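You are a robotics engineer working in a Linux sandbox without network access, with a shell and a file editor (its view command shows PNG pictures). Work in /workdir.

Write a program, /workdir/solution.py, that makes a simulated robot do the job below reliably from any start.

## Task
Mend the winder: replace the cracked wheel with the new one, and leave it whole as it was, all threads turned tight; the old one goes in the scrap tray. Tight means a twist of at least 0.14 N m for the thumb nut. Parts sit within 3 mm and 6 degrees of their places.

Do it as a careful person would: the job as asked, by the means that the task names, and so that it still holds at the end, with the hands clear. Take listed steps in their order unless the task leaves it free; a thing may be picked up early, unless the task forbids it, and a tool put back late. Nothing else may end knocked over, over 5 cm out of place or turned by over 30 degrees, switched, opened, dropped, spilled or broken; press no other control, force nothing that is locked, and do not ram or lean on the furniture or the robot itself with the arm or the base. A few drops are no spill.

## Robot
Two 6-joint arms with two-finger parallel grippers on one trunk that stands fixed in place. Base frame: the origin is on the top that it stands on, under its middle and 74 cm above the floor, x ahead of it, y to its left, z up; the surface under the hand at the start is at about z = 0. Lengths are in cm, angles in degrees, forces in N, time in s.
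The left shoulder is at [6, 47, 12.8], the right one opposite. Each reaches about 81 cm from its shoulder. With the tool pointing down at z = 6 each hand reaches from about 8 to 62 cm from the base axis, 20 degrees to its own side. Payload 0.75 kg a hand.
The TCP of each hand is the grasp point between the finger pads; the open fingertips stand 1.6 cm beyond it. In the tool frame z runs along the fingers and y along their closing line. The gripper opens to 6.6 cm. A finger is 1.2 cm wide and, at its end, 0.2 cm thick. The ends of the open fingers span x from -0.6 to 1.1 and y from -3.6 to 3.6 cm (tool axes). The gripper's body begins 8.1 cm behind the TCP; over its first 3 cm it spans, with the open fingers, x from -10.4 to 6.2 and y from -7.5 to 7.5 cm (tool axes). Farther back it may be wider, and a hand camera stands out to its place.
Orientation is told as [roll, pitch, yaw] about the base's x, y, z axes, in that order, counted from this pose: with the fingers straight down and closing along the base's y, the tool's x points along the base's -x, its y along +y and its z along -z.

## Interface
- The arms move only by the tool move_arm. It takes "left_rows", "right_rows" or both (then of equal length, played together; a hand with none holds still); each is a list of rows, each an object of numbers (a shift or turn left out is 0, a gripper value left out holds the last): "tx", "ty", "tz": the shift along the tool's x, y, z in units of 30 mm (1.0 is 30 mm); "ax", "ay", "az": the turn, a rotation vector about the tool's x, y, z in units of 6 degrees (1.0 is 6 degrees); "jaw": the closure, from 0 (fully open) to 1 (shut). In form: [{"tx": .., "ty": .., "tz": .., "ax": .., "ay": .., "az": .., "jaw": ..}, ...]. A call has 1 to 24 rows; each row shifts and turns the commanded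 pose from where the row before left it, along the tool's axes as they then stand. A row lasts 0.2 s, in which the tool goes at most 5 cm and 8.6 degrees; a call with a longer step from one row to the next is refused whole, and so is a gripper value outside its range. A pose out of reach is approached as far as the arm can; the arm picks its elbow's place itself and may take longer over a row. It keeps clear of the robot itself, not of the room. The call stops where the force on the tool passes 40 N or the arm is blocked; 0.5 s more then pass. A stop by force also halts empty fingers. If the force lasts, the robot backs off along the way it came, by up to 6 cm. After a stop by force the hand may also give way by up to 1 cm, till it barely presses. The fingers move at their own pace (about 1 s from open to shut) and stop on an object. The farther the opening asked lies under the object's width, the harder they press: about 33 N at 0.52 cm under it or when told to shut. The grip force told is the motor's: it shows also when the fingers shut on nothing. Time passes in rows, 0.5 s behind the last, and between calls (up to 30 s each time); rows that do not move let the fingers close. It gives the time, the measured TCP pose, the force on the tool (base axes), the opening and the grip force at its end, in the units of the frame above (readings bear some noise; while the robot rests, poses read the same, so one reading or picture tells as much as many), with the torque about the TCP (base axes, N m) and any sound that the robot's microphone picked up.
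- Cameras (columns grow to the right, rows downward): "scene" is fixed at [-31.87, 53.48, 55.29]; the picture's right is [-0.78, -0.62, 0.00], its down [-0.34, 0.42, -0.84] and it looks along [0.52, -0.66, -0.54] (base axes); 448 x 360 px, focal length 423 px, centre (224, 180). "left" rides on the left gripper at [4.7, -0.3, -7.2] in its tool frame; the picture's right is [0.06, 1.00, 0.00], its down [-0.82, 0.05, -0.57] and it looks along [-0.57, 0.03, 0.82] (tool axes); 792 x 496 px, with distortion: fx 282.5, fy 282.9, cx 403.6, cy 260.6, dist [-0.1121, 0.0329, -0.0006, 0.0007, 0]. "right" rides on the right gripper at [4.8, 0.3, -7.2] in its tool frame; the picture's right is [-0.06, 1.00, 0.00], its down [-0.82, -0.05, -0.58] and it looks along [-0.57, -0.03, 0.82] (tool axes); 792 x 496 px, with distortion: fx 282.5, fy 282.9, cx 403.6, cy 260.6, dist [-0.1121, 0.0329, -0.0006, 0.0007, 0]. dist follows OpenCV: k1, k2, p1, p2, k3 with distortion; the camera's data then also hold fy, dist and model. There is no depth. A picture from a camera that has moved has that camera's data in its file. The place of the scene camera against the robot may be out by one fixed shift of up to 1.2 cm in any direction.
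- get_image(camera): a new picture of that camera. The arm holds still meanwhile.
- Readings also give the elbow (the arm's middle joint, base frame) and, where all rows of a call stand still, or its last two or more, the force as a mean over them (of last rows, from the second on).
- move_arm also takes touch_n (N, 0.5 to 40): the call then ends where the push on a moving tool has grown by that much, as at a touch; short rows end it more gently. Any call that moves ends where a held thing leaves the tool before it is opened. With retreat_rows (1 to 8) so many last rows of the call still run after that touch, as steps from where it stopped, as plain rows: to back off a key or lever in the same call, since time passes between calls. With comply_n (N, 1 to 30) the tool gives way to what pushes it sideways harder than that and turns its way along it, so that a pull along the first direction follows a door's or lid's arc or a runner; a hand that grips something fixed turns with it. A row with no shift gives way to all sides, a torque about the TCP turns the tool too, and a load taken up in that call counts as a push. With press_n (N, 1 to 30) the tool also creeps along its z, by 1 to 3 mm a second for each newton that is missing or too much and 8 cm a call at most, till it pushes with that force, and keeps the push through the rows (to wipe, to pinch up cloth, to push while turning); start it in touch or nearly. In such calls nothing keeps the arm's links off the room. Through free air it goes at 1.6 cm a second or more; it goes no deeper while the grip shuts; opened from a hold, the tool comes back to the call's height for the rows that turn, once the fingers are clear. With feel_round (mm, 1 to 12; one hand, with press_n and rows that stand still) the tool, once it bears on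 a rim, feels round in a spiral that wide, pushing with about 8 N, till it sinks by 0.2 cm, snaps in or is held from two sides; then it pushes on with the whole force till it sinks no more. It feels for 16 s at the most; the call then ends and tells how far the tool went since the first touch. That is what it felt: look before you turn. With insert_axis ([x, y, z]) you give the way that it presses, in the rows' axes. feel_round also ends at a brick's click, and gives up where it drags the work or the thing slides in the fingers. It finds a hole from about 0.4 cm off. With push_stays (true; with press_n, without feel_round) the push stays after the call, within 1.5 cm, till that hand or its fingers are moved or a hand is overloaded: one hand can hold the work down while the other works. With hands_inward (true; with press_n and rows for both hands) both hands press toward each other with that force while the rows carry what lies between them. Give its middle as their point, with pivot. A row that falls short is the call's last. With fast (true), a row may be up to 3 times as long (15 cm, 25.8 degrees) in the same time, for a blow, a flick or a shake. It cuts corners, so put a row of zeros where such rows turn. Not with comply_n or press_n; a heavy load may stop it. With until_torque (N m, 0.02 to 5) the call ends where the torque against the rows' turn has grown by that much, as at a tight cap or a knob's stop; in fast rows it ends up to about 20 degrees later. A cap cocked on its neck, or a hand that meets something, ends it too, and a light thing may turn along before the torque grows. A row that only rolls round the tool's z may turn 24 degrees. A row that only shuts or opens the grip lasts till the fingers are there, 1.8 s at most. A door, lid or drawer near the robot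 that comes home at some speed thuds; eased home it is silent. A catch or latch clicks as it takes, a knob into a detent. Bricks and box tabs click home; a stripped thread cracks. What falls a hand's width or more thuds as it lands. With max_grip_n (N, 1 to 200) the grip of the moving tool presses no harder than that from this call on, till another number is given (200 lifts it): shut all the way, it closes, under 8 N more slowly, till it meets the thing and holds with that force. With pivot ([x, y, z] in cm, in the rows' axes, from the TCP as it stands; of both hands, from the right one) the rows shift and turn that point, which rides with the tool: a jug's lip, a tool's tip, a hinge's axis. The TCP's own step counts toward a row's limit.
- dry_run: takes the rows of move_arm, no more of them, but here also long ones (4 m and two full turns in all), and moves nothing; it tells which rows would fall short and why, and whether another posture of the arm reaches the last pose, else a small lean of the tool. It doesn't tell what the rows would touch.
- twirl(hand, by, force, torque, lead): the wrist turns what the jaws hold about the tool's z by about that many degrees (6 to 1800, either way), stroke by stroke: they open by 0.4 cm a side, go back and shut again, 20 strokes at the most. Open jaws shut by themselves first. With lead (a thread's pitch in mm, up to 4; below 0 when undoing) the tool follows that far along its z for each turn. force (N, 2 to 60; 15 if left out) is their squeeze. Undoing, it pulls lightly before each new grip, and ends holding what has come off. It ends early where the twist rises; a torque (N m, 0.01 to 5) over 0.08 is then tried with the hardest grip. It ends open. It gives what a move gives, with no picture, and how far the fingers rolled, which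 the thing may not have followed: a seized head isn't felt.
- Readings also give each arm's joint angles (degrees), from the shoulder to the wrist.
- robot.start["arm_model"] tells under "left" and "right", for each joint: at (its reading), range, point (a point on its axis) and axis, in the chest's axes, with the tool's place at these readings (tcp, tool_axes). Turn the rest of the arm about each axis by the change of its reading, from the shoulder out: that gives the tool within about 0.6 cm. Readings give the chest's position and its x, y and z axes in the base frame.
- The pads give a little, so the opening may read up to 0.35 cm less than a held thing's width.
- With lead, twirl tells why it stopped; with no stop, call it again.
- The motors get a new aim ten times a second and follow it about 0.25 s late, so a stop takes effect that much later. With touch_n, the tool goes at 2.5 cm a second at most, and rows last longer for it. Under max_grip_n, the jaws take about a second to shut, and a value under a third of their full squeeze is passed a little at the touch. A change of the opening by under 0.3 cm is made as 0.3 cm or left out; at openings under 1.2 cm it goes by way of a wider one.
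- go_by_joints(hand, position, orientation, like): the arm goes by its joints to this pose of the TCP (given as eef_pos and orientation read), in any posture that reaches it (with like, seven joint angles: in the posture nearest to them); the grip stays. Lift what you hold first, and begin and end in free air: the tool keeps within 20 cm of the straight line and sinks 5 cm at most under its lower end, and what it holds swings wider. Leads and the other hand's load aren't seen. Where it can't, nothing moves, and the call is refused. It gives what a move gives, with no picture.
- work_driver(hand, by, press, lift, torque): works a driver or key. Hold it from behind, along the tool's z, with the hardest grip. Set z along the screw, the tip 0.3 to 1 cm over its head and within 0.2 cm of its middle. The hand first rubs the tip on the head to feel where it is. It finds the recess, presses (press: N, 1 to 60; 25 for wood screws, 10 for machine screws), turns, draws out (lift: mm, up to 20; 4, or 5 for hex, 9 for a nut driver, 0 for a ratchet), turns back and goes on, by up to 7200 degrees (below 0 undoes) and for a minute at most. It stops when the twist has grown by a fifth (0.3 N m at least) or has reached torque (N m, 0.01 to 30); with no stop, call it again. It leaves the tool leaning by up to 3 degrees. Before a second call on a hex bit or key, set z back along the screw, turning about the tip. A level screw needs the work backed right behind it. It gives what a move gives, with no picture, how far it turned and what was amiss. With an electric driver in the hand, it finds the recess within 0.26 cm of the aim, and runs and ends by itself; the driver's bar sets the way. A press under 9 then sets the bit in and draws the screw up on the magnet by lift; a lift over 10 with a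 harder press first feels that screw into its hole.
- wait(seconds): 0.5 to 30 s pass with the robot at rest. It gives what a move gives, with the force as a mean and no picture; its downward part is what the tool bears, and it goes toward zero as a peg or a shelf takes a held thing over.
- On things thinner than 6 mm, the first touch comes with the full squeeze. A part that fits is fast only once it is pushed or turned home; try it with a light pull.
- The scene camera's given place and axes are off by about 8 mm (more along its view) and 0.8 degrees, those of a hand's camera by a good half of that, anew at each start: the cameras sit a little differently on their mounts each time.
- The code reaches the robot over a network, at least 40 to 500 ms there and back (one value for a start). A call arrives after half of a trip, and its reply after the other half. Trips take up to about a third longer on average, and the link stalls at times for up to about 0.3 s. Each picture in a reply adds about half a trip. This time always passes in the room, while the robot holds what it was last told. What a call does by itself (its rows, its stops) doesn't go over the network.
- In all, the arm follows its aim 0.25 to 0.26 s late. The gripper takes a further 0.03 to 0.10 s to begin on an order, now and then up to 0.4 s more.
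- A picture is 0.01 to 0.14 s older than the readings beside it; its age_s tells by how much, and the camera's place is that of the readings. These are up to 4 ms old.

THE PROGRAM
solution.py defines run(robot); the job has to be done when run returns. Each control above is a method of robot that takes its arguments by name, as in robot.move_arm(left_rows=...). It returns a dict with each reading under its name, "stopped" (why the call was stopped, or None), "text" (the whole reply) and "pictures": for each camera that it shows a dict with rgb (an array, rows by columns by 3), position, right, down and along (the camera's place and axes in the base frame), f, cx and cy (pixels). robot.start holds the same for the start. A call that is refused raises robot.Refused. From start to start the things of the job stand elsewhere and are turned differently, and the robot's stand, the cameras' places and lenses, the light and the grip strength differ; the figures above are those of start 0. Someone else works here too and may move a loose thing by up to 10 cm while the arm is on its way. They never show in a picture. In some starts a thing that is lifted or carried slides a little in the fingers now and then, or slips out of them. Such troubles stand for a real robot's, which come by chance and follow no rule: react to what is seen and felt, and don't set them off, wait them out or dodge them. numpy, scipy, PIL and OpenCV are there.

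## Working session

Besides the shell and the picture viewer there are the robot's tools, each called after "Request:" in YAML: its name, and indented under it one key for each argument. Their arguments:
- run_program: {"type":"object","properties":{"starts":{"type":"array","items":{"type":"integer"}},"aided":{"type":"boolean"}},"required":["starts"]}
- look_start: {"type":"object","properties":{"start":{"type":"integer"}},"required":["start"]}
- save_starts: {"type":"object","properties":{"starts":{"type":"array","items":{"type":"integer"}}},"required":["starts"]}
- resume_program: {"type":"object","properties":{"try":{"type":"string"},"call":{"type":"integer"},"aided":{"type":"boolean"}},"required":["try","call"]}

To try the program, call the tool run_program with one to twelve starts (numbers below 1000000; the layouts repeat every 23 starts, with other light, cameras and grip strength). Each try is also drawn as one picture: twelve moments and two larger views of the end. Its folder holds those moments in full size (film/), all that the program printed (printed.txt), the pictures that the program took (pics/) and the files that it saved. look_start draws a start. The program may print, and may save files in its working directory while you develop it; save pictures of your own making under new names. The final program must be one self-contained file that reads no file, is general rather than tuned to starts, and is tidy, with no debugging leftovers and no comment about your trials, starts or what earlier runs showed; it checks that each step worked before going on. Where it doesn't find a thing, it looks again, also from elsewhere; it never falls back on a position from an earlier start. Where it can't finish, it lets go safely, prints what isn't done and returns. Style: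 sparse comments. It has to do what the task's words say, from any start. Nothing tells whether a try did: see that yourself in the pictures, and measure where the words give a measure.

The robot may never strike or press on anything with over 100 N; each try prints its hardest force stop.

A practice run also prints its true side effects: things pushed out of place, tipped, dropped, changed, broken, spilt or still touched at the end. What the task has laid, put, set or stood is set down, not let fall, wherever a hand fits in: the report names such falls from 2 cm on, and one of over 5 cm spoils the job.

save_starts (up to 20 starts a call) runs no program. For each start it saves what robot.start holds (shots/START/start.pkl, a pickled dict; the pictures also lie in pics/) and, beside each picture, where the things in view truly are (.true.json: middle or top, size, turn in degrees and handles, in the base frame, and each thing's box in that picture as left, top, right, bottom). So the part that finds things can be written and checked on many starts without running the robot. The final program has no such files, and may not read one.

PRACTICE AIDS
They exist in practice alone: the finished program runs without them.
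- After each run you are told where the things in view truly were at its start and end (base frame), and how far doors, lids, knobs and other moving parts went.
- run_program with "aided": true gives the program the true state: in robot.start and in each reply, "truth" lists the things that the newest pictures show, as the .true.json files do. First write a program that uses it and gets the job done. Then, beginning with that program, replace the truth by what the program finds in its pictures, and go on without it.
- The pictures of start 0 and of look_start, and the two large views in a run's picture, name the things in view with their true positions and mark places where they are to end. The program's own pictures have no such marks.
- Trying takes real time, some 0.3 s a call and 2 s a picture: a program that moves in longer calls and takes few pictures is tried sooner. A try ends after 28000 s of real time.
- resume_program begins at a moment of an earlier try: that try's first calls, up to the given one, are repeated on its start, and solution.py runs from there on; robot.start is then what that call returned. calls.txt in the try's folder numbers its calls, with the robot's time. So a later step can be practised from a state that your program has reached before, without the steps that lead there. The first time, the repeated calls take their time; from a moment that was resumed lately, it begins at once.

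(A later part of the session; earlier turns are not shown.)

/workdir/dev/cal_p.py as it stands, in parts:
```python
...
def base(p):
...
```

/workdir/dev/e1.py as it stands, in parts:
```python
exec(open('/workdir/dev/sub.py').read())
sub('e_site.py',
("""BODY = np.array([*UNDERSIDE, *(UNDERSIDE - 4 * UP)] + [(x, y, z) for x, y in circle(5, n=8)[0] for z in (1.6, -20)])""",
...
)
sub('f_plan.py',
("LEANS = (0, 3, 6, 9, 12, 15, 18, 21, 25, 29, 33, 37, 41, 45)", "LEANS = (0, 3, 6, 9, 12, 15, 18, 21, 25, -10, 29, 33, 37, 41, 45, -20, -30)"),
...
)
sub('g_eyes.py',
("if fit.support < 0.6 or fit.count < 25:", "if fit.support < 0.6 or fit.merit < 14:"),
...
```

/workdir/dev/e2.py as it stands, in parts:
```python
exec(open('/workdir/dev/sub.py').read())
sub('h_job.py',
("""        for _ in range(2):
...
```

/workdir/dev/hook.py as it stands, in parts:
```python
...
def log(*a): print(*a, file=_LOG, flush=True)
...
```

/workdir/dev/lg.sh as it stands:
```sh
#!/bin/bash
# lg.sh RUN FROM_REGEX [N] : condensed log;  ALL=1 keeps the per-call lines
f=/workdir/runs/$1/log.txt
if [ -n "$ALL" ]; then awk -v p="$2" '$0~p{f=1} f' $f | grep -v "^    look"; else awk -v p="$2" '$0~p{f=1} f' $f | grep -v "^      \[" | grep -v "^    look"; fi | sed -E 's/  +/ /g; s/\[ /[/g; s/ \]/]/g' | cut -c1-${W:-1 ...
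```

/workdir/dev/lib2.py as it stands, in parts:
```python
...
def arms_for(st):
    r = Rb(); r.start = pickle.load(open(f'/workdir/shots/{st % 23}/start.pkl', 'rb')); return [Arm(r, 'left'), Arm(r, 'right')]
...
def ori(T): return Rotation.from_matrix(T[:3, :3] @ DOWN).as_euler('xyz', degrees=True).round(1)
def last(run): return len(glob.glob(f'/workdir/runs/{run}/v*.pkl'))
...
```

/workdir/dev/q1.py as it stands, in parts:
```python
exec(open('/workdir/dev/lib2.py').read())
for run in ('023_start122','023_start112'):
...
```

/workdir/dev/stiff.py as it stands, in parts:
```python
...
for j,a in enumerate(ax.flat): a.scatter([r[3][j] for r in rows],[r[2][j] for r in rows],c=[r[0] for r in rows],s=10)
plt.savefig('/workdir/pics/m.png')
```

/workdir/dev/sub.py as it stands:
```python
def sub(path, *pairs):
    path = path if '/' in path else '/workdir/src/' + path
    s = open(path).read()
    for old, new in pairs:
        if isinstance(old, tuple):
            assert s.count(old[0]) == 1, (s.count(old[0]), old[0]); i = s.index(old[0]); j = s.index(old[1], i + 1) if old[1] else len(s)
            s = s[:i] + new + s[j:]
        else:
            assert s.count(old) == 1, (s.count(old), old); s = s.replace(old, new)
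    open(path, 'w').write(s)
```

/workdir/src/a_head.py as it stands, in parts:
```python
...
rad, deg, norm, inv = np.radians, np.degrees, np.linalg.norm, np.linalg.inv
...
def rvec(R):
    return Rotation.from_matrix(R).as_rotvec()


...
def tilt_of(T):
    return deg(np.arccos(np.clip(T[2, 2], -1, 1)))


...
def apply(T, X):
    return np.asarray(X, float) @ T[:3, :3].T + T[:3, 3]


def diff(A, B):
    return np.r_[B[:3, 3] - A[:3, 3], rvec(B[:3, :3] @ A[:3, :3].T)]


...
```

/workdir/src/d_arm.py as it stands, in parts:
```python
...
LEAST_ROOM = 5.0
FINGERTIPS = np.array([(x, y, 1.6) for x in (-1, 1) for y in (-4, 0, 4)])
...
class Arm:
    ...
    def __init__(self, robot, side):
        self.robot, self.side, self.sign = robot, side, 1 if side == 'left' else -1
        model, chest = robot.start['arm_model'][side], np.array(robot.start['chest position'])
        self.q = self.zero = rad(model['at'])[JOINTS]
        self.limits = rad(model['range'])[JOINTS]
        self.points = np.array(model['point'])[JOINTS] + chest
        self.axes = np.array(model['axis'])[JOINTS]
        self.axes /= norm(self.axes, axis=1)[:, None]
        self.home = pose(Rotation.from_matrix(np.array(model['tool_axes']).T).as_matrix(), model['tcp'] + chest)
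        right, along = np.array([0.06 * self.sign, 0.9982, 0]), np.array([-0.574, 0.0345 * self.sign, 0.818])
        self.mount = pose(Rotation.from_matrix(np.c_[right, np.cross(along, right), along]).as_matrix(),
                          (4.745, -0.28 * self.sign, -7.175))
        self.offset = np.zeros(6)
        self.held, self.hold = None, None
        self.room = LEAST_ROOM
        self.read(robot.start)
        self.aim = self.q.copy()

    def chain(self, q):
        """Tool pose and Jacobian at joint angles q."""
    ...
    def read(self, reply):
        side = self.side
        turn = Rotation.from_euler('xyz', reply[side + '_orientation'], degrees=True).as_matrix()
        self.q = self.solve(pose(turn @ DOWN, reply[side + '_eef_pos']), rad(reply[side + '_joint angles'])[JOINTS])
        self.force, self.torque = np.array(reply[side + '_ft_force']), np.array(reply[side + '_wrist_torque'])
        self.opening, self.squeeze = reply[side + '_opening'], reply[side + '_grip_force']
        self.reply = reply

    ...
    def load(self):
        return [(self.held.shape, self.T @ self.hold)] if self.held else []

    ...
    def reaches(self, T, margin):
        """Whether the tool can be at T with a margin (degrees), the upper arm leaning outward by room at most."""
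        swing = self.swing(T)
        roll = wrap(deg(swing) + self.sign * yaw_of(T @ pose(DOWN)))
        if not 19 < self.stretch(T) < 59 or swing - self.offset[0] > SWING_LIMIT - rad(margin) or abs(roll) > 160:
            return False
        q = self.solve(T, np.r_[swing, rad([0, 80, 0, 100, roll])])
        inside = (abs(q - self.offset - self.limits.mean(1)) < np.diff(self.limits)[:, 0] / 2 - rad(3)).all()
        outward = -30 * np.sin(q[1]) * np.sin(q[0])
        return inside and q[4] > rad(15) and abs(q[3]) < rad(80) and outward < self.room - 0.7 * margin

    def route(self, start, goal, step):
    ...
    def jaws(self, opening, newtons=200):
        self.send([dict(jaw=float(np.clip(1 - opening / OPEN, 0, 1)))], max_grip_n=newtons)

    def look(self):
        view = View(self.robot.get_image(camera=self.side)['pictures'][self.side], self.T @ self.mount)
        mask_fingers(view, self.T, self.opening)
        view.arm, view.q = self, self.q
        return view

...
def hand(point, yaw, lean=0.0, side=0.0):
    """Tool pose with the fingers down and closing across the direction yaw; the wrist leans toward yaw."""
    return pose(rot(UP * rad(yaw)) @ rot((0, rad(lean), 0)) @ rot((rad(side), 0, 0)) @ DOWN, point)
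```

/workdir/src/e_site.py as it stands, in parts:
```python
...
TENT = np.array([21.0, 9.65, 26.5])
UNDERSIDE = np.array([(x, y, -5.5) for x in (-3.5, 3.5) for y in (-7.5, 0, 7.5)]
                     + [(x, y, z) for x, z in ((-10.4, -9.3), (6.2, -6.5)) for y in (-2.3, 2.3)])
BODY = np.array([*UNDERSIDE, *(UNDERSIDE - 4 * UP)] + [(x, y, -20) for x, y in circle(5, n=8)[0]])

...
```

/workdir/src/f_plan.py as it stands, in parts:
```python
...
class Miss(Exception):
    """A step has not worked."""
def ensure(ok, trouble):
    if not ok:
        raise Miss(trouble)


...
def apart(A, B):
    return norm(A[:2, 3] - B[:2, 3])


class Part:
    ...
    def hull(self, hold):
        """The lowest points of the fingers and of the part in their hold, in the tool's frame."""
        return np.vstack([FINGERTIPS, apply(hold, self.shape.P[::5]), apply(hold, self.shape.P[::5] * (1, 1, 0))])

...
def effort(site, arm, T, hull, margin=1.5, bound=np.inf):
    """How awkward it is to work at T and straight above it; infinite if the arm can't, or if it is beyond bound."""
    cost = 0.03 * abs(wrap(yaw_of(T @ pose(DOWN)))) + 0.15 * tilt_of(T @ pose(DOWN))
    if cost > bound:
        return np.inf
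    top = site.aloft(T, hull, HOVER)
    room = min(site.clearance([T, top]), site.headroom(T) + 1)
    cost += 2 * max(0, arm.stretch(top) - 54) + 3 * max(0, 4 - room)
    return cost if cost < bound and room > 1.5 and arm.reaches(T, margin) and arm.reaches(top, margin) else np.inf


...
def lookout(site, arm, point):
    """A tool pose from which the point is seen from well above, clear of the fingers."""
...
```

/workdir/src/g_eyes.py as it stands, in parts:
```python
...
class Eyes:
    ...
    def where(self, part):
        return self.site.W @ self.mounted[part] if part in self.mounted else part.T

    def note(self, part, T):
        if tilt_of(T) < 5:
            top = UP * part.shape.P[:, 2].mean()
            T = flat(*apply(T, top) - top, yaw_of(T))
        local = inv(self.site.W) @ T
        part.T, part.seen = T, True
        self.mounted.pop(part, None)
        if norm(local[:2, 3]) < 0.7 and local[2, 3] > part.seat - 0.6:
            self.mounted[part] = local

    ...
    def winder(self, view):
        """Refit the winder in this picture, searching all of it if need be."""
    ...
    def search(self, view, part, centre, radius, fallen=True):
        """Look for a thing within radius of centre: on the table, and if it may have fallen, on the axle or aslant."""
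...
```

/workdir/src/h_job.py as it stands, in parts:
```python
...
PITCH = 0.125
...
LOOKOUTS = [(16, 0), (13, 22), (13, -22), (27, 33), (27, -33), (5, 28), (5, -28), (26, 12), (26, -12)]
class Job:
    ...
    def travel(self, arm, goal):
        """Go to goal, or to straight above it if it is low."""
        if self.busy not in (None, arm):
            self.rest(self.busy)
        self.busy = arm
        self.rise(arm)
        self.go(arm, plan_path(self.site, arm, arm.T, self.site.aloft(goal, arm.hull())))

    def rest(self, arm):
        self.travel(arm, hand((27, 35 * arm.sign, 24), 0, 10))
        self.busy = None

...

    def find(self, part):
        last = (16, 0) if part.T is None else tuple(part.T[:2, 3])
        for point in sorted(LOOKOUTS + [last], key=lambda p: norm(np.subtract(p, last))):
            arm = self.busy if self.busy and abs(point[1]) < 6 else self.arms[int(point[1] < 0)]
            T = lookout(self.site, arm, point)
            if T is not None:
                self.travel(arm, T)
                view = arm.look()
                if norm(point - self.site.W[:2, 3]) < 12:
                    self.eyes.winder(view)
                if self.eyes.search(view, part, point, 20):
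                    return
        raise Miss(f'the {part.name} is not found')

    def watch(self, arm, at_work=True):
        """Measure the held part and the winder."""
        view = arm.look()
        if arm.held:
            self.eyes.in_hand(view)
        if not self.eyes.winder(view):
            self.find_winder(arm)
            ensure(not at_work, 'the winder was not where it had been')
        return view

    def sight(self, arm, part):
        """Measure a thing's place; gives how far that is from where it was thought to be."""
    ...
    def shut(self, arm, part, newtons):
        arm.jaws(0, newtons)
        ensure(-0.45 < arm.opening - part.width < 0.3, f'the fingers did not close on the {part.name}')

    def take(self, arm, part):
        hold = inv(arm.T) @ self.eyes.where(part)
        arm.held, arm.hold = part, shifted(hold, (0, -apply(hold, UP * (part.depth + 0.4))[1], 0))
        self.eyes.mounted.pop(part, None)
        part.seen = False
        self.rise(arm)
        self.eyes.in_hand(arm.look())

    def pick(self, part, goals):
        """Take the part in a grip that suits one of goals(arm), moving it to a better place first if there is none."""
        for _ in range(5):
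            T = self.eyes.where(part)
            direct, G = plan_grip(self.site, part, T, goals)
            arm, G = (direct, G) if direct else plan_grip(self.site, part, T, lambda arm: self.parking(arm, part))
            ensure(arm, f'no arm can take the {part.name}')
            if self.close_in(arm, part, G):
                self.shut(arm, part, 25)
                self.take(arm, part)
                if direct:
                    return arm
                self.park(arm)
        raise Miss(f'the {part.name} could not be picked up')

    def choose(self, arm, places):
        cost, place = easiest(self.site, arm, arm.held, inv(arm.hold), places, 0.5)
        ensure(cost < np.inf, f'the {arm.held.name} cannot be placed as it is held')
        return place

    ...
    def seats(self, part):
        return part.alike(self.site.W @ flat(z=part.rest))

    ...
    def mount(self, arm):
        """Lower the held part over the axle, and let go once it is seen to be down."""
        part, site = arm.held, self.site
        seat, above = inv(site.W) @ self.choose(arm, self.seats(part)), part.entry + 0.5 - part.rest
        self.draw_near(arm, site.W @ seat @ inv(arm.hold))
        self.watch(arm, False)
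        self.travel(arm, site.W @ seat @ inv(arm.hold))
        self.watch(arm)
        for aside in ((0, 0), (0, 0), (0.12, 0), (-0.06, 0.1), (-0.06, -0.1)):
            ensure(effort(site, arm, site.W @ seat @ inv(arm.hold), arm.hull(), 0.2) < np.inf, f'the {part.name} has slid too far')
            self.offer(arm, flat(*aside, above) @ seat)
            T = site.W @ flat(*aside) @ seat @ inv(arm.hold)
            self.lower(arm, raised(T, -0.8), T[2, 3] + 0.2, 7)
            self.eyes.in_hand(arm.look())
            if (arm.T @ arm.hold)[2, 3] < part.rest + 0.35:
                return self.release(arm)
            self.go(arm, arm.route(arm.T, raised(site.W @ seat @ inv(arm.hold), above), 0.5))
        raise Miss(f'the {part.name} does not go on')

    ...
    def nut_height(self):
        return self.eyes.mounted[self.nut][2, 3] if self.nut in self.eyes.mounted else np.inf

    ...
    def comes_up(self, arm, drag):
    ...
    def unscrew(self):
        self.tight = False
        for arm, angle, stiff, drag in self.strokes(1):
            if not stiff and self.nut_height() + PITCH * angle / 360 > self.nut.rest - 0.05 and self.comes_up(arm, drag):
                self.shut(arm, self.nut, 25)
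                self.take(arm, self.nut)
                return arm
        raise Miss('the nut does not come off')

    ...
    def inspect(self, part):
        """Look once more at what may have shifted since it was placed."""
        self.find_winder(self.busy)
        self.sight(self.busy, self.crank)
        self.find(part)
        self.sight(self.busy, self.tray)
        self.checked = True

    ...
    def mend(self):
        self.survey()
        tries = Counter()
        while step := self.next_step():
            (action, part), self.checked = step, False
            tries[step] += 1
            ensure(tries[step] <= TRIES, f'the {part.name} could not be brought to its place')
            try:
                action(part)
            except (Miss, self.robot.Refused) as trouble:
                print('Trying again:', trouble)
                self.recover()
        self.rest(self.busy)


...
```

```bash
cd /workdir; cat > dev/q2.py <<'E'
exec(open('/workdir/dev/lib2.py').read())
import re,collections
D=pickle.load(open('/workdir/runs/024_start7/dry.pkl','rb'))
c=collections.Counter(re.sub(r'-?\d+\.?\d*','#',t)[:330] for _,_,t in D)
for k,v in c.most_common(7): print(v,repr(k))
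E
python3 dev/q2.py
```

```text
1251 'every row is in reach'
78 "right hand would fall short: row # (row #: the arm would meet the robot's body; short by # cm and # degrees; no clear posture reaches the last pose from here)"
37 "right hand would fall short: row # (row #: the arm would meet the robot's body; short by # cm and # degrees; no clear posture reaches the last pose from here; it does with the tool turned by [#, #, #] degrees about the base axes)"
20 "left hand would fall short: row # (row #: the arm would meet the robot's body; short by # cm and # degrees; no clear posture reaches the last pose from here)"
11 "left hand would fall short: row # (row #: the arm would meet the robot's body; short by # cm and # degrees; no clear posture reaches the last pose from here; it does with the tool turned by [#, #, #] degrees about the base axes)"
3 "right hand would fall short: row # (row #: the arm would meet the robot's body; short by # cm and # degrees; another posture of the arm reaches the last pose)"
```

```bash
cd /workdir; cat > dev/q3.py <<'E'
exec(open('/workdir/dev/lib2.py').read())
from scipy.optimize import differential_evolution
D=pickle.load(open('/workdir/runs/024_start7/dry.pkl','rb'))
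A={a.side:a for a in arms_for(7)}
Ts=np.array([T for _,T,_ in D]); y=np.array(['short' in t for _,_,t in D]); base=np.array([A[s].points[0]*(1,1,0) for s,_,_ in D])
print(A['left'].points[0],A['right'].points[0])
def pts(P): return np.einsum('nij,kj->nki',Ts[:,:3,:3],P)+Ts[:,None,:3,3]-base[:,None]
X=pts(np.r_[BODY,FINGERTIPS]); r=np.hypot(X[...,0],X[...,1]); 
tcp=pts(np.zeros((1,3)))[:,0]; rt=np.hypot(tcp[:,0],tcp[:,1])
for z in (2,4.3,8,14,22):
    m=abs(tcp[:,2]-z)<.1
    print(z,'n',m.sum(),'bad',y[m].sum(),'tcp r: max bad %.1f min good %.1f'%(rt[m&y].max(initial=0),rt[m&~y].min()),'body r: max bad %.1f, min good %.1f'%(r.min(1)[m&y].max(initial=0),r.min(1)[m&~y].min()))
o=np.argsort(-r.min(1)*y)[:14]
for k in o:
    i=r[k].argmin(); print(D[k][0][0],tcp[k].round(1),ori(Ts[k]),'r %.1f'%r[k,i],np.r_[BODY,FINGERTIPS][i].round(1),X[k,i].round(1),D[k][2][77:110])
import matplotlib; matplotlib.use('Agg'); import matplotlib.pyplot as P
f,ax=P.subplots(1,2,figsize=(12,5.5))
i=r.argmin(1); n=np.arange(len(D))
ax[0].scatter(r.min(1),X[n,i,2],c=np.where(y,'r','g'),s=8); ax[0].set_xlim(0,16)
sg=np.array([A[s].sign for s,_,_ in D]); m=X[n,i,2]<14
ax[1].scatter(X[n,i,0][m],(-X[n,i,1]*sg)[m],c=np.where(y,'r','g')[m],s=8); ax[1].set_xlim(-3,16); ax[1].set_ylim(-6,16); ax[1].set_aspect(1)
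P.savefig('/workdir/pics/m.png',dpi=80)
E
python3 dev/q3.py
```

```text
[ 6.02 47.01  8.  ] [  6.02 -46.99   8.  ]
2 n 286 bad 42 tcp r: max bad 20.0 min good 11.5 body r: max bad 10.3, min good 9.2
4.3 n 306 bad 53 tcp r: max bad 18.0 min good 13.1 body r: max bad 10.8, min good 8.3
8 n 268 bad 51 tcp r: max bad 15.3 min good 12.9 body r: max bad 10.8, min good 6.8
14 n 281 bad 2 tcp r: max bad 10.2 min good 9.2 body r: max bad 1.1, min good 0.3
22 n 259 bad 1 tcp r: max bad 9.4 min good 9.1 body r: max bad 2.4, min good 1.0
r [10.9 10.   4.3] [-2.2 42.  -2.3] r 10.8 [ 1.  -4.   1.6] [9.  6.  3.9] y; short by 1.3 cm and 2.0 degree
l [12.  -7.9  8. ] [  2.1  42.  -68.4] r 10.8 [ 1.  -4.   1.6] [ 7.7 -7.5  7.4] ; short by 0.6 cm and 2.0 degrees
l [13.5 -1.4  8. ] [ -2.9  42.  -31.3] r 10.8 [ 1.  -4.   1.6] [10.  -4.   7.6] ; short by 0.4 cm and 1.0 degrees
r [ 8.4 11.5  4.3] [-7.9 30.   9.2] r 10.5 [ 1.  -4.   1.6] [7.7 7.2 3.9] y; short by 2.1 cm and 2.0 degree
r [12.9  5.8  4.3] [ -4.3  42.  -19.6] r 10.3 [ 1.  -4.   1.6] [10.   2.5  4. ] y; short by 1.3 cm and 2.0 degree
l [10.9 -9.6  4.3] [-7.7 42.   6.9] r 10.3 [1.  4.  1.6] [ 8.3 -6.1  3.4] ; short by 1.4 cm and 2.0 degrees
r [14.9 13.3  2. ] [ -3.1  30.  -80.4] r 10.3 [-3.5 -7.5 -9.5] [9.4 4.2 8.8] y; short by 0.5 cm and 2.0 degree
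r [14.3  9.1  2. ] [ -2.8   0.  -57.3] r 10.3 [ 3.5 -7.5 -5.5] [6.3 8.1 7.9] y; short by 1.3 cm and 3.0 degree
r [11.6 13.3  2. ] [ -1.9  42.  -48.4] r 10.2 [ 3.5 -7.5 -5.5] [7.  7.5 8.6] y; short by 1.0 cm and 2.0 degree
r [12.5  0.7  8. ] [-3.5 30.  -7.6] r 10.2 [ 6.2 -2.3 -6.5] [10.2 -0.9 16.8] y; short by 1.0 cm and 1.0 degree
r [ 7.3 10.8  2. ] [ 7.7 42.  36.2] r 10.1 [ 1.  -4.   1.6] [7.8 6.5 1.1] y; short by 3.6 cm and 7.0 degree
r [7.5 9.2 4.3] [ 3.3 42.  44.8] r 10.1 [1.  0.  1.6] [6.2 8.  3.8] y; short by 3.3 cm and 7.0 degree
r [11.   7.9  2. ] [ 5.3 42.   5.2] r 10.0 [ 1.  -4.   1.6] [9.3 3.9 1.2] y; short by 2.7 cm and 4.0 degree
r [9.7 8.3 4.3] [-7.5 30.  12.6] r 10.0 [ 1.  -4.   1.6] [9.2 3.9 3.9] y; short by 2.8 cm and 3.0 degreeTraceback (most recent call last):
  File "/workdir/dev/q3.py", line 16, in <module>
    import matplotlib; matplotlib.use('Agg'); import matplotlib.pyplot as P
    ^^^^^^^^^^^^^^^^^
ModuleNotFoundError: No module named 'matplotlib'
```

```bash
cd /workdir; cat > dev/q3.py <<'E'
exec(open('/workdir/dev/lib2.py').read())
D=pickle.load(open('/workdir/runs/024_start7/dry.pkl','rb'))
A={a.side:a for a in arms_for(7)}
Ts=np.array([T for _,T,_ in D]); y=np.array(['short' in t for _,_,t in D]); base=np.array([A[s].points[0]*(1,1,0) for s,_,_ in D]); sg=np.array([A[s].sign for s,_,_ in D])
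def pts(P): return (np.einsum('nij,kj->nki',Ts[:,:3,:3],P)+Ts[:,None,:3,3]-base[:,None])*np.c_[np.ones(len(D)),-sg,np.ones(len(D))][:,None]
tcp=pts(np.zeros((1,3)))[:,0]
for name,P in (('under+tips',np.r_[UNDERSIDE,FINGERTIPS]),('+knuckle',np.r_[UNDERSIDE,FINGERTIPS,[(0,y,-2) for y in (-5.8,5.8)]])):
  X=pts(P); res=[]
  for cx in (-2,-1,0,1):
   for cy in (-1,0,1):
    r=np.hypot(X[...,0]-cx,X[...,1]-cy)
    for H in np.arange(8,16,.5):
      rr=np.where(X[...,2]<H,r,99).min(1); R=np.sort(rr[y])[-4]
      res.append((((rr<=R)&~y).sum(),cx,cy,H,round(R,1)))
  print(name,sorted(res)[:5],[x for x in sorted(res) if x[1]==x[2]==0][:3])
X=pts(np.r_[UNDERSIDE,FINGERTIPS]); r=np.hypot(X[...,0],X[...,1]); rr=np.where(X[...,2]<12,r,99).min(1)
for k in np.argsort(-rr*y)[:7]: print(tcp[k].round(1),ori(Ts[k]),rr[k].round(1),D[k][2][80:200])
for lo in np.arange(8,12,.5): m=(rr>=lo)&(rr<lo+.5); print(lo,m.sum(),y[m].sum(),end=' | ')
E
python3 dev/q3.py
```

```text
under+tips [(np.int64(44), 0, -1, np.float64(10.5), np.float64(11.5)), (np.int64(46), -1, -1, np.float64(10.5), np.float64(12.4)), (np.int64(50), -2, -1, np.float64(10.5), np.float64(13.4)), (np.int64(53), 0, -1, np.float64(11.0), np.float64(11.5)), (np.int64(55), -1, -1, np.float64(11.0), np.float64(12.4))] [(np.int64(62), 0, 0, np.float64(10.5), np.float64(11.6)), (np.int64(72), 0, 0, np.float64(11.0), np.float64(11.6)), (np.int64(78), 0, 0, np.float64(11.5), np.float64(11.6))]
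+knuckle [(np.int64(34), -1, 0, np.float64(8.0), np.float64(12.6)), (np.int64(37), -2, -1, np.float64(8.0), np.float64(13.8)), (np.int64(37), 0, 0, np.float64(8.0), np.float64(11.8)), (np.int64(39), -2, 0, np.float64(8.0), np.float64(13.5)), (np.int64(41), -1, 0, np.float64(8.5), np.float64(12.6))] [(np.int64(37), 0, 0, np.float64(8.0), np.float64(11.8)), (np.int64(44), 0, 0, np.float64(8.5), np.float64(11.8)), (np.int64(48), 0, 0, np.float64(9.0), np.float64(11.8))]
[ 9.3 -1.5 22. ] [  -5.4   42.  -116.2] 99.0 short by 0.7 cm and 5.0 degrees; no clear posture reaches the last pose from here; it does with the tool turned by [5.0,
[ 8.9  4.8 14. ] [  -3.1   30.  -110. ] 13.1 short by 0.6 cm and 4.0 degrees; no clear posture reaches the last pose from here; it does with the tool turned by [4.0,
[15.1 -1.7  8. ] [ -4.4  10.  112.5] 11.6 short by 0.4 cm and 2.0 degrees; no clear posture reaches the last pose from here; it does with the tool turned by [-6.0
[12.3 -2.5  8. ] [  4.9   0.  -18.5] 11.6 short by 0.8 cm and 1.0 degrees; no clear posture reaches the last pose from here; it does with the tool turned by [-28.
[13.8  0.7  8. ] [ -1.8   0.  -39.9] 10.9 hort by 0.5 cm and 1.0 degrees; no clear posture reaches the last pose from here; it does with the tool turned by [-11.0
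[10.6 11.   8. ] [  1.7  42.  -38. ] 10.8 short by 0.8 cm and 2.0 degrees; no clear posture reaches the last pose from here; it does with the tool turned by [-9.0
[12.5  0.7  8. ] [-3.5 30.  -7.6] 10.8 short by 1.0 cm and 1.0 degrees; no clear posture reaches the last pose from here; it does with the tool turned by [-13.
8.0 20 16 | 8.5 18 14 | 9.0 23 13 | 9.5 19 13 | 10.0 34 14 | 10.5 32 11 | 11.0 28 0 | 11.5 29 2 | 
```

```bash
cd /workdir; cat >> dev/q3.py <<'E'
print()
for name,P in (('under+tips',np.r_[UNDERSIDE,FINGERTIPS]),('+knuckle',np.r_[UNDERSIDE,FINGERTIPS,[(0,y,-2) for y in (-5.8,5.8)]])):
  X=pts(P); r=np.hypot(X[...,0],X[...,1]); res=[]
  for z0 in np.arange(4,12,.5):
    for k in (.3,.5,.7,1,1.5,2,4):
      rr=(r+k*np.maximum(0,X[...,2]-z0)).min(1); R=np.sort(rr[y])[-3]
      res.append((int(((rr<=R)&~y).sum()),float(z0),k,round(float(R),1)))
  print(name,sorted(res)[:6])
for run in ('023_start122','023_start112'):
    d,v=ldv(run,last(run)); a=A['right']; T=a.chain(d['q'])[0]; X=apply(T,np.r_[UNDERSIDE,FINGERTIPS])-a.points[0]*(1,1,0); print(np.c_[np.hypot(X[:,0],X[:,1]),X[:,2]].round(1).tolist())
E
python3 dev/q3.py | tail -4
```

```text
under+tips [(45, 7.5, 1, 11.6), (48, 7.5, 0.7, 11.3), (50, 8.5, 1, 11.4), (51, 6.0, 0.7, 11.9), (52, 8.0, 1, 11.6), (52, 9.5, 1, 10.9)]
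+knuckle [(33, 7.0, 1, 11.6), (35, 8.0, 1, 11.2), (39, 8.0, 1.5, 11.6), (41, 6.5, 1, 11.9), (41, 8.5, 1.5, 11.6), (42, 7.0, 0.7, 11.4)]
[[12.9, 11.5], [17.4, 11.6], [23.5, 11.8], [7.2, 12.4], [13.7, 12.5], [20.8, 12.7], [21.8, 14.5], [24.3, 14.6], [10.7, 13.8], [15.2, 13.9], [12.3, 4.8], [15.4, 4.9], [18.9, 5.0], [11.0, 5.1], [14.4, 5.2], [18.1, 5.2]]
[[11.5, 9.0], [16.8, 10.1], [23.3, 11.2], [6.9, 12.7], [13.8, 13.8], [21.1, 14.9], [21.0, 9.3], [23.8, 10.0], [10.9, 15.8], [15.4, 16.4], [11.2, 4.9], [15.0, 5.5], [18.9, 6.1], [10.6, 6.0], [14.5, 6.6], [18.5, 7.2]]
```

```bash
cd /workdir; for s in 113 116 119 120 121; do echo "== $s"; grep -B7 -A1 "MISS in in_hand" runs/023_start$s/log.txt | grep -v "^      \[" | sed -E 's/  +/ /g; s/\[ /[/g' | cut -c1-190; done; grep "in_hand" runs/023_start11[4578]/log.txt | grep -o "^[^ ]* .*hold" | awk '{print $3}' | tr '\n' ' '
```

```text
== 113
 comes_up left -4.0 True drag -4.0
 TAKE left thumb nut t=294
 look 26 left
!! MISS in in_hand : the thumb nut is not seen in the hand 0.42/25 0.44/28
RECOVER t=296
== 116
 comes_up left -4.9 True drag -4.9
 TAKE left thumb nut t=304
 look 26 left
!! MISS in in_hand : the thumb nut is not seen in the hand 0.30/18 0.38/22
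RECOVER t=305
 CARRY left t=305
 look 27 left
!! MISS in in_hand : the thumb nut is not seen in the hand 0.18/11 0.42/20
 CARRY left t=310
 look 28 left
!! MISS in in_hand : the thumb nut is not seen in the hand 0.20/12 0.35/20
LET_GO left t=312
== 119
 comes_up left -2.3 True drag -2.3
 TAKE left thumb nut t=392
 look 44 left
!! MISS in in_hand : the thumb nut is not seen in the hand 0.31/16 0.39/24
RECOVER t=394
 CARRY left t=394
 look 45 left
!! MISS in in_hand : the thumb nut is not seen in the hand 0.33/16 0.49/25
 CARRY left t=396
== 120
 comes_up left -4.7 True drag -4.7
 TAKE left thumb nut t=288
 look 25 left
!! MISS in in_hand : the thumb nut is not seen in the hand 0.48/30 0.47/30
RECOVER t=290
 CARRY left t=290
 look 26 left
!! MISS in in_hand : the thumb nut is not seen in the hand 0.37/22 0.42/24
 CARRY left t=294
== 121
 comes_up right -4.5 True drag -4.5
 TAKE right thumb nut t=153
 look 17 right
!! MISS in in_hand : the thumb nut is not seen in the hand 0.30/19 0.42/28
RECOVER t=154
 CARRY right t=154
 look 18 right
!! MISS in in_hand : the thumb nut is not seen in the hand 0.28/17 0.37/24
 CARRY right t=163
0.35/16 0.91/45 0.92/67 0.92/68 0.84/89 0.88/93 0.87/121 0.89/121 0.95/130 0.93/127 0.96/130 0.94/129 0.80/109 0.89/95 0.89/95 0.84/90 0.80/86 0.83/89 0.70/76 0.87/63 0.92/65 0.92/66 0.94/67 0.82/58 0.89/45 0.92/47 0.86/44 0.88/45 0.86/44 0.31/19 0.82/44 0.77/60 0.76/60 0.79/77 0.94/91 0.92/132 0.94/135 0.95/135 0.94/134 0.96/136 0.94/133 0.94/134 0.76/107 0.95/93 0.94/92 0.78/76 0.89/87 0.69/68 0.75/59 0.72/57 0.71/56 0.80/63 0.75/60 0.78/62 0.69/55 0.93/48 0.85/44 0.85/44 0.87/46 0.82/44 0.88/46 0.89/47 0.80/43 0.86/46 0.78/41 0.90/48 0.85/45 0.90/47 0.93/49 0.83/44 0.32/19 0.85/47 0.89/73 0.75/62 0.86/78 0.87/80 0.93/131 0.94/132 0.94/130 0.94/131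 0.92/129 0.91/126 0.83/115 0.88/80 0.88/80 0.82/75 0.87/79 0.74/67 0.78/64 0.89/73 0.81/66 0.87/71 0.86/70 0.74/61 0.87/46 0.88/46 0.79/43 0.84/45 0.86/46 0.85/45 0.44/26 0.83/46 0.92/77 0.78/65 0.83/78 0.94/88 0.95/135 0.92/131 0.94/132 0.94/131 0.94/132 0.94/131 0.94/131 0.80/112 0.94/87 0.88/83 0.81/76 0.84/79 0.76/71 0.79/64 0.85/70 0.88/73 0.97/81 0.99/82 0.89/74 0.90/47 0.81/43 0.83/43 0.80/42 0.86/45 0.88/46 
```

```bash
cd /workdir; W=175 dev/lg.sh 023_start116 'PUT_ON thumb' 22; for s in 113 114 115 116 117 118 119 120 121 123; do echo -n "$s: "; awk '/SCREW_ON/{f=1} f' runs/023_start$s/log.txt | grep "swing" | grep " 0.0 twist" | awk '{printf "%s ", substr($8,2)}' | rev | cut -c1-120 | rev; done; awk '/INSPECT/{f=1} f' runs/023_start11[45]/log.txt | grep -v "^      \[\|look" | head -7 | cut -c1-150
```

```text
PUT_ON thumb nut t=514
 plan thumb nut ('left', array([0., 6., 0.])) 0.1s
 CLOSE_IN left thumb nut t=514
 refit thumb nut 0.21/13 False TRUE [36.4 34.1 0.] yaw -163 tilt 0
 search thumb nut 12.0 0.79/48 0.11/7 0.23/15 0.17/11 0.00/0 0.00/0 0.74/40 0.47/31 0.67/36 0.50/33 0.44/28 0.39/26 0.81/54 0.35/24 True [36.92 34.38 0.42] [1.8 -13.2 -0.2] TR
 refit thumb nut 0.80/52 True [37.3 34.35 -0.29] [1.3 -7.7 0.1] TRUE [36.4 34.1 0.] yaw -163 tilt 0
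 lower left 1.9 10.0 touched True dz 0.07 
 TAKE left thumb nut t=533
 in_hand 0.85/44 hold [0.11 0.02 1.98] [-0.1 -1.8 -0.2] at [36.87 34.33 6.] [1.1 -3.3 -0.] TRUE [36.1 34.1 6.2] yaw -164 tilt 0
 MOUNT left t=535
 in_hand 0.86/45 hold [0.19 0.03 1.9] [-0. -0.3 -0.2] at [17.97 15.6 14.4] [1.2 0.9 -0.4] TRUE [17.3 15.4 14.5] yaw -164 tilt 3
 winder 0.82/123 True [15.96 5.6 -100.79] [0.1 -0.1 -0.4 -1.1 -0.4 2.7] TRUE [15.37 5.54] -101.0
 in_hand 0.85/44 hold [0.18 0.02 1.92] [-0. -0.3 -0.2] at w[-0.13 0.26 9.67] [0.3 -0.2 99.8] TRUEw [0.02 0.13 9.6] yaw -64 tilt 2
 winder 1.00/134 True [15.99 5.58 -100.82] [0. 0.2 -0.6 -1.1 -0.5 2.6] TRUE [15.37 5.54] -101.0
!! MISS in mount : the thumb nut has slid too far 1.00/134
RECOVER t=540
 CARRY left t=540
 in_hand 0.96/50 hold [0.14 0.02 1.95] [0.1 -1.1 -0.2] at [43.66 34.1 5.4] [-1.1 0.3 -0.2] TRUE [42.9 33.8 5.4] yaw -164 tilt 4
 SET_DOWN left t=544
 lower left 2.4 6.0 touched True dz 1.33 [44.04 34.37 -0.17] [-0.1 0.3 0.1]
 RELEASE left t=549
 refit thumb nut 0.75/49 True [43.98 34.43 -0.28] [0. 0. 0.1] TRUE [43.2 34.2 0.] yaw -164 tilt 0
113: 114: 115: 116: 117: 118: 119: 120: 121: 123: INSPECT cracked wheel t=979
FIND_WINDER right t=979
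   winder  0.98/193 True [ 14.01  -1.9  -58.74] [-0.7 -1.3  0.9  0.6  3.  -4.6] TRUE [15.01 -1.66] -58.0
   winder  0.99/197 True [ 14.02  -1.9  -58.72] [-0.7 -1.3  0.9  0.6  3.  -4.6] TRUE [15.01 -1.66] -58.0
   refit  crank 0.87/47 True w[ 0.01 -0.07  5.38] [0.  0.  0.8] TRUEw [ 0.08 -0.07  5.3 ] yaw -0 tilt 0
FIND cracked wheel t=981
   search  cracked wheel  20.0 0.70/139 0.25/50 0.61/13 0.30/26 0.74/47 0.47/24 0.28/33 0.28/41 0.22/25 0.75/49 0.68/136 0.70/140 0.66/132 0.68/135 0.bash: rev: command not found
bash: rev: command not found
bash: rev: command not found
bash: rev: command not found
bash: rev: command not found
bash: rev: command not found
bash: rev: command not found
bash: rev: command not found
bash: rev: command not found
bash: rev: command not found
bash: rev: command not found
bash: rev: command not found
bash: rev: command not found
bash: rev: command not found
bash: rev: command not found
bash: rev: command not found
bash: rev: command not found
bash: rev: command not found
bash: rev: command not found
bash: rev: command not found
```

```bash
cd /workdir; cat > dev/e3.py <<'E'
exec(open('/workdir/dev/sub.py').read())
sub('e_site.py',
("""UNDERSIDE = np.array([(x, y, -5.5) for x in (-3.5, 3.5) for y in (-7.5, 0, 7.5)]
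                     + [(x, y, z) for x, z in ((-10.4, -9.3), (6.2, -6.5)) for y in (-2.3, 2.3)])
""", ""))
sub('d_arm.py',
("""ROW = (""", """UNDERSIDE = np.array([(x, y, -5.5) for x in (-3.5, 3.5) for y in (-7.5, 0, 7.5)]
                     + [(x, y, z) for x, z in ((-10.4, -9.3), (6.2, -6.5)) for y in (-2.3, 2.3)])
ROW = ("""),
("        self.room = LEAST_ROOM\n", "        self.room, self.mishaps = LEAST_ROOM, []\n"),
("""        return inside and q[4] > rad(15) and abs(q[3]) < rad(80) and outward < self.room - 0.7 * margin
""", """        if not (inside and q[4] > rad(15) and abs(q[3]) < rad(80) and outward < self.room - 0.7 * margin):
            return False
        X = apply(self.chain(q - self.offset)[0], np.r_[UNDERSIDE, FINGERTIPS]) - self.points[0]
        return (norm(X[:, :2], axis=1) + np.maximum(0, X[:, 2] - 0.5)).min() > 11.4 + 0.5 * margin
"""),
("""        \"\"\"Whether the tool can be at T with a margin (degrees), the upper arm leaning outward by room at most.\"\"\"""",
 """        \"\"\"Whether the tool can be at T with a margin, clear of the arm's foot, the upper arm leaning outward by room at most.\"\"\""""))
sub('f_plan.py',
("""    if cost > bound:
""", """    cost += 8 * sum(apart(T, U) < 3 and norm(diff(T, U)[3:]) < rad(15) for U in arm.mishaps)
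    if cost > bound:
"""))
sub('g_eyes.py', ("if tilt_of(T) < 5:", "if tilt_of(T) < 3 + 14 / part.radius:"))
sub('h_job.py',
(("    def find(self, part):", "    def watch("), '''    def look_over(self, point):
        """Bring a camera over the point; gives its arm, or None if it can't get there."""
        arm = self.busy if self.busy and abs(point[1]) < 6 else self.arms[int(point[1] < 0)]
        T = lookout(self.site, arm, point)
        if T is not None:
            self.travel(arm, T)
            return arm
        return None

    def find(self, part):
        last = (16, 0) if part.T is None else tuple(part.T[:2, 3])
        for point in sorted(LOOKOUTS + [last], key=lambda p: norm(np.subtract(p, last))):
            if arm := self.look_over(point):
                view = arm.look()
                if norm(point - self.site.W[:2, 3]) < 12:
                    self.eyes.winder(view)
                if self.eyes.search(view, part, point, 20):
                    return
        raise Miss(f'the {part.name} is not found')

'''),
("""    def take(self, arm, part):
        hold = inv(arm.T) @ self.eyes.where(part)
""", """    def take(self, arm, part, gripped_at):
        hold = inv(gripped_at) @ self.eyes.where(part)
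"""),
("""                self.take(arm, part)
""", """                self.take(arm, part, arm.T)
"""),
("""            ensure(effort(site, arm, site.W @ seat @ inv(arm.hold), arm.hull(), 0.2) < np.inf, f'the {part.name} has slid too far')
""", """            if effort(site, arm, site.W @ seat @ inv(arm.hold), arm.hull(), 0.1) == np.inf:
                seat = inv(site.W) @ self.choose(arm, self.seats(part))
"""),
("""            if not stiff and self.nut_height() + PITCH * angle / 360 > self.nut.rest - 0.05 and self.comes_up(arm, drag):
                self.shut(arm, self.nut, 25)
                self.take(arm, self.nut)
""", """            T, height = arm.T, self.nut_height() + PITCH * angle / 360
            if not stiff and height > self.nut.rest - 0.05 and self.comes_up(arm, drag):
                self.shut(arm, self.nut, 25)
                self.take(arm, self.nut, T)
"""),
("""        self.find(part)
        self.sight(self.busy, self.tray)
""", """        if arm := self.look_over(self.tray.T[:2, 3]):
            self.sight(arm, self.tray)
            self.sight(arm, part)
"""),
("""                print('Trying again:', trouble)
""", """                print('Trying again:', trouble)
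                self.busy.mishaps.append(self.busy.T)
"""),
)
E
python3 dev/e3.py; cat > dev/tw.py <<'E'
import sys,glob,re
for d in sorted(glob.glob(f'/workdir/runs/{sys.argv[1]}_*')):
    out=[];on=False;pull=[]
    for l in open(d+'/log.txt'):
        if l.startswith('SCREW_ON'): on=True
        if l.startswith('INSPECT'): on=False
        if 'comes_up' in l: pull.append(l.split()[3][0])
        if on and l.startswith('  swing'):
            w=l.split()
            if w[5]=='0.0': out.append(w[7][1:])
            elif out and out[-1]!='|': out.append('|')
    print(d[-3:],''.join(pull),len(out),' '.join(out[-22:]))
E
python3 dev/tw.py 023
cat > dev/x_dry.py <<'E'

def run(robot):
    import pickle, time
    j = Job(robot); out = []; rng = np.random.default_rng(2)
    for arm in j.arms:
        j.rest(arm); arm.jaws(5.6); arm.room = 10
    t0 = time.time()
    for n in range(100000):
        if len(out) >= 1200 or time.time() - t0 > 500: break
        arm = j.arms[len(out) % 2]
        p = (rng.uniform(-2, 24) if n % 3 else rng.uniform(0, 50), arm.sign * rng.uniform(-12, 50), rng.choice([2, 4.3, 8, 14, 22]))
        T = hand(p, rng.uniform(-120, 120), rng.choice([-20, 0, 0, 10, 20, 30, 42]), rng.uniform(-8, 8))
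        if not arm.reaches(T, 0.3): continue
        step = inv(arm.chain(arm.aim)[0]) @ T
        row = dict(zip(ROW, map(float, np.r_[step[:3, 3] / 3, deg(rvec(step[:3, :3])) / 6])))
        try: text = robot.dry_run(**{arm.side + '_rows': [row]})['text']
        except robot.Refused as e: text = 'REF ' + str(e)
        out.append((arm.side, T, text))
    pickle.dump(out, open('dry.pkl', 'wb')); print(len(out), time.time() - t0)
E
sh dev/mk.sh dev/x_dry.py
```

```text
112 FFFFFT 0 
113 FFT 61 .07 .10 .17 .19 .15 .12 | .12 .11 .13 .15 .19 .15 | .13 .09 .18 .15 .20 .38 | .43
114 FFFFFFT 76 .22 .10 .09 | .19 .18 .07 .12 | .15 .17 .14 .11 | .19 .21 .14 .15 | .29 | .55
115 FT 35 .14 .15 .16 .14 .15 .18 .13 .09 .11 .16 | .08 .11 .13 .15 .15 .15 .11 .21 .51 | .49
116 FFT 63 .07 .08 .13 .13 .13 .12 | .05 .10 .09 .15 .17 .10 | .12 .10 .15 .14 .16 .38 | .32
117 FT 34 .11 .12 .15 .12 .09 .09 .07 .12 .13 .14 .14 | .05 .05 .09 .10 .07 .09 .07 .28 | .30
118 FT 35 .11 .17 .14 .14 .08 .12 .14 .14 .10 .11 | .08 .09 .13 .13 .13 .14 .12 .09 .34 | .32
119 FFFFFFFT 77 .10 .16 | .18 .17 .16 | .15 .17 .12 | .15 .16 .15 | .16 .17 .17 | .31 | .47
120 FT 83 | .33 | .22 .20 .37 | .27 .19 .34 | .22 .24 .27 .24 .33 | .27 .22 .30 | .30
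121 FT 46 .17 .14 .14 .12 .18 .13 .16 .13 .11 | .17 .12 .16 .14 .13 .11 .12 .12 .11 .28 | .41
122 FFFT 0 
123 FT 47 .16 .18 .15 .10 .14 .10 .10 .15 | .11 .11 .10 .09 .13 .15 .10 .11 .16 .23 .46 | .42
```

Request:
run_program:
  starts: [7]
  aided: true

```text
start 7: the program ran to its end; ended at 384 s after 1204 calls; force stops 0; side effects: none; picture: runs/025_start7/film.png
truly, at the start (base frame, cm): bobbin winder middle [17.1, -8.1, 3.8], turned -72.0 degrees; new wheel middle [14.5, -34.2, 2.4], turned 77.0 degrees; bearing bridge middle [16.2, -5.3, 4.1], turned -72.0 degrees; crank middle [16.1, -4.8, 7.2], turned -72.0 degrees; thumb nut middle [16.2, -5.3, 7.0], turned -72.0 degrees; cracked wheel middle [16.2, -5.3, 3.5], turned -72.0 degrees; scrap tray top [21.1, 16.1, 0.4], turned -106.0 degrees; winder leaflet middle [43.9, -4.0, 13.3], turned -100.0 degrees; scrap tray middle [21.1, 16.1, 1.3], turned -106.0 degrees; spare wheel board middle [21.5, -28.8, 1.0], turned -95.0 degrees
truly, at the end (base frame, cm): bobbin winder middle [17.1, -8.1, 3.8], turned -72.0 degrees; new wheel middle [14.5, -34.2, 2.4], turned 77.0 degrees; bearing bridge middle [16.2, -5.3, 4.1], turned -72.0 degrees; crank middle [16.1, -4.8, 7.2], turned -72.0 degrees; thumb nut middle [16.2, -5.3, 7.0], turned -72.0 degrees; cracked wheel middle [16.2, -5.3, 3.5], turned -72.0 degrees; scrap tray top [21.1, 16.1, 0.4], turned -106.0 degrees; spare wheel board middle [21.5, -28.8, 1.0], turned -95.0 degrees; scrap tray middle [21.1, 16.1, 1.3], turned -106.0 degrees; winder leaflet middle [43.9, -4.0, 13.3], turned -100.0 degrees; folded teal t-shirt middle [30.6, 72.6, 3.0], turned -89.0 degrees
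1200 327.7758672237396
```

```bash
cd /workdir; cat > dev/q2.py <<'E'
exec(open('/workdir/dev/lib2.py').read())
D=pickle.load(open('/workdir/runs/025_start7/dry.pkl','rb'))
B=[x for x in D if 'short' in x[2] or 'REF' in x[2]]; print(len(B),len(D))
for s,T,t in B[:40]: print(s[0],T[:3,3].round(0),ori(T).round(0),t[t.find(': the')+2:][:95])
E
python3 dev/q2.py
```

```text
7 1200
l [-0. 48. 22.] [ -6.  20. -14.] eft hand would fall short: row 1 (row 1: joint 5 at its end (1 is at the shoulder); short by 4.
l [10. 50. 22.] [ -7. -20. -65.] the arm would meet the robot's body; short by 1.3 cm and 4.0 degrees; no clear posture reaches 
l [ 1. 48. 22.] [   4.    0. -110.] the arm would meet the robot's body; short by 6.5 cm and 25.0 degrees; another posture of the a
r [ -1. -47.  22.] [  4. -20. 107.] ight hand would fall short: row 1 (row 1: joint 5 at its end (1 is at the shoulder); short by 7
r [  1. -49.  22.] [  1.  20. -81.] the arm would meet the robot's body; short by 5.8 cm and 16.0 degrees; no clear posture reaches
l [ 3. 44. 22.] [ -0.  20. 110.] eft hand would fall short: row 1 (row 1: joint 5 at its end (1 is at the shoulder); short by 4.
r [ 6. -6.  4.] [-0. 42.  0.] the arm would meet the robot's body; short by 0.4 cm and 0.0 degrees; no clear posture reaches 
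```

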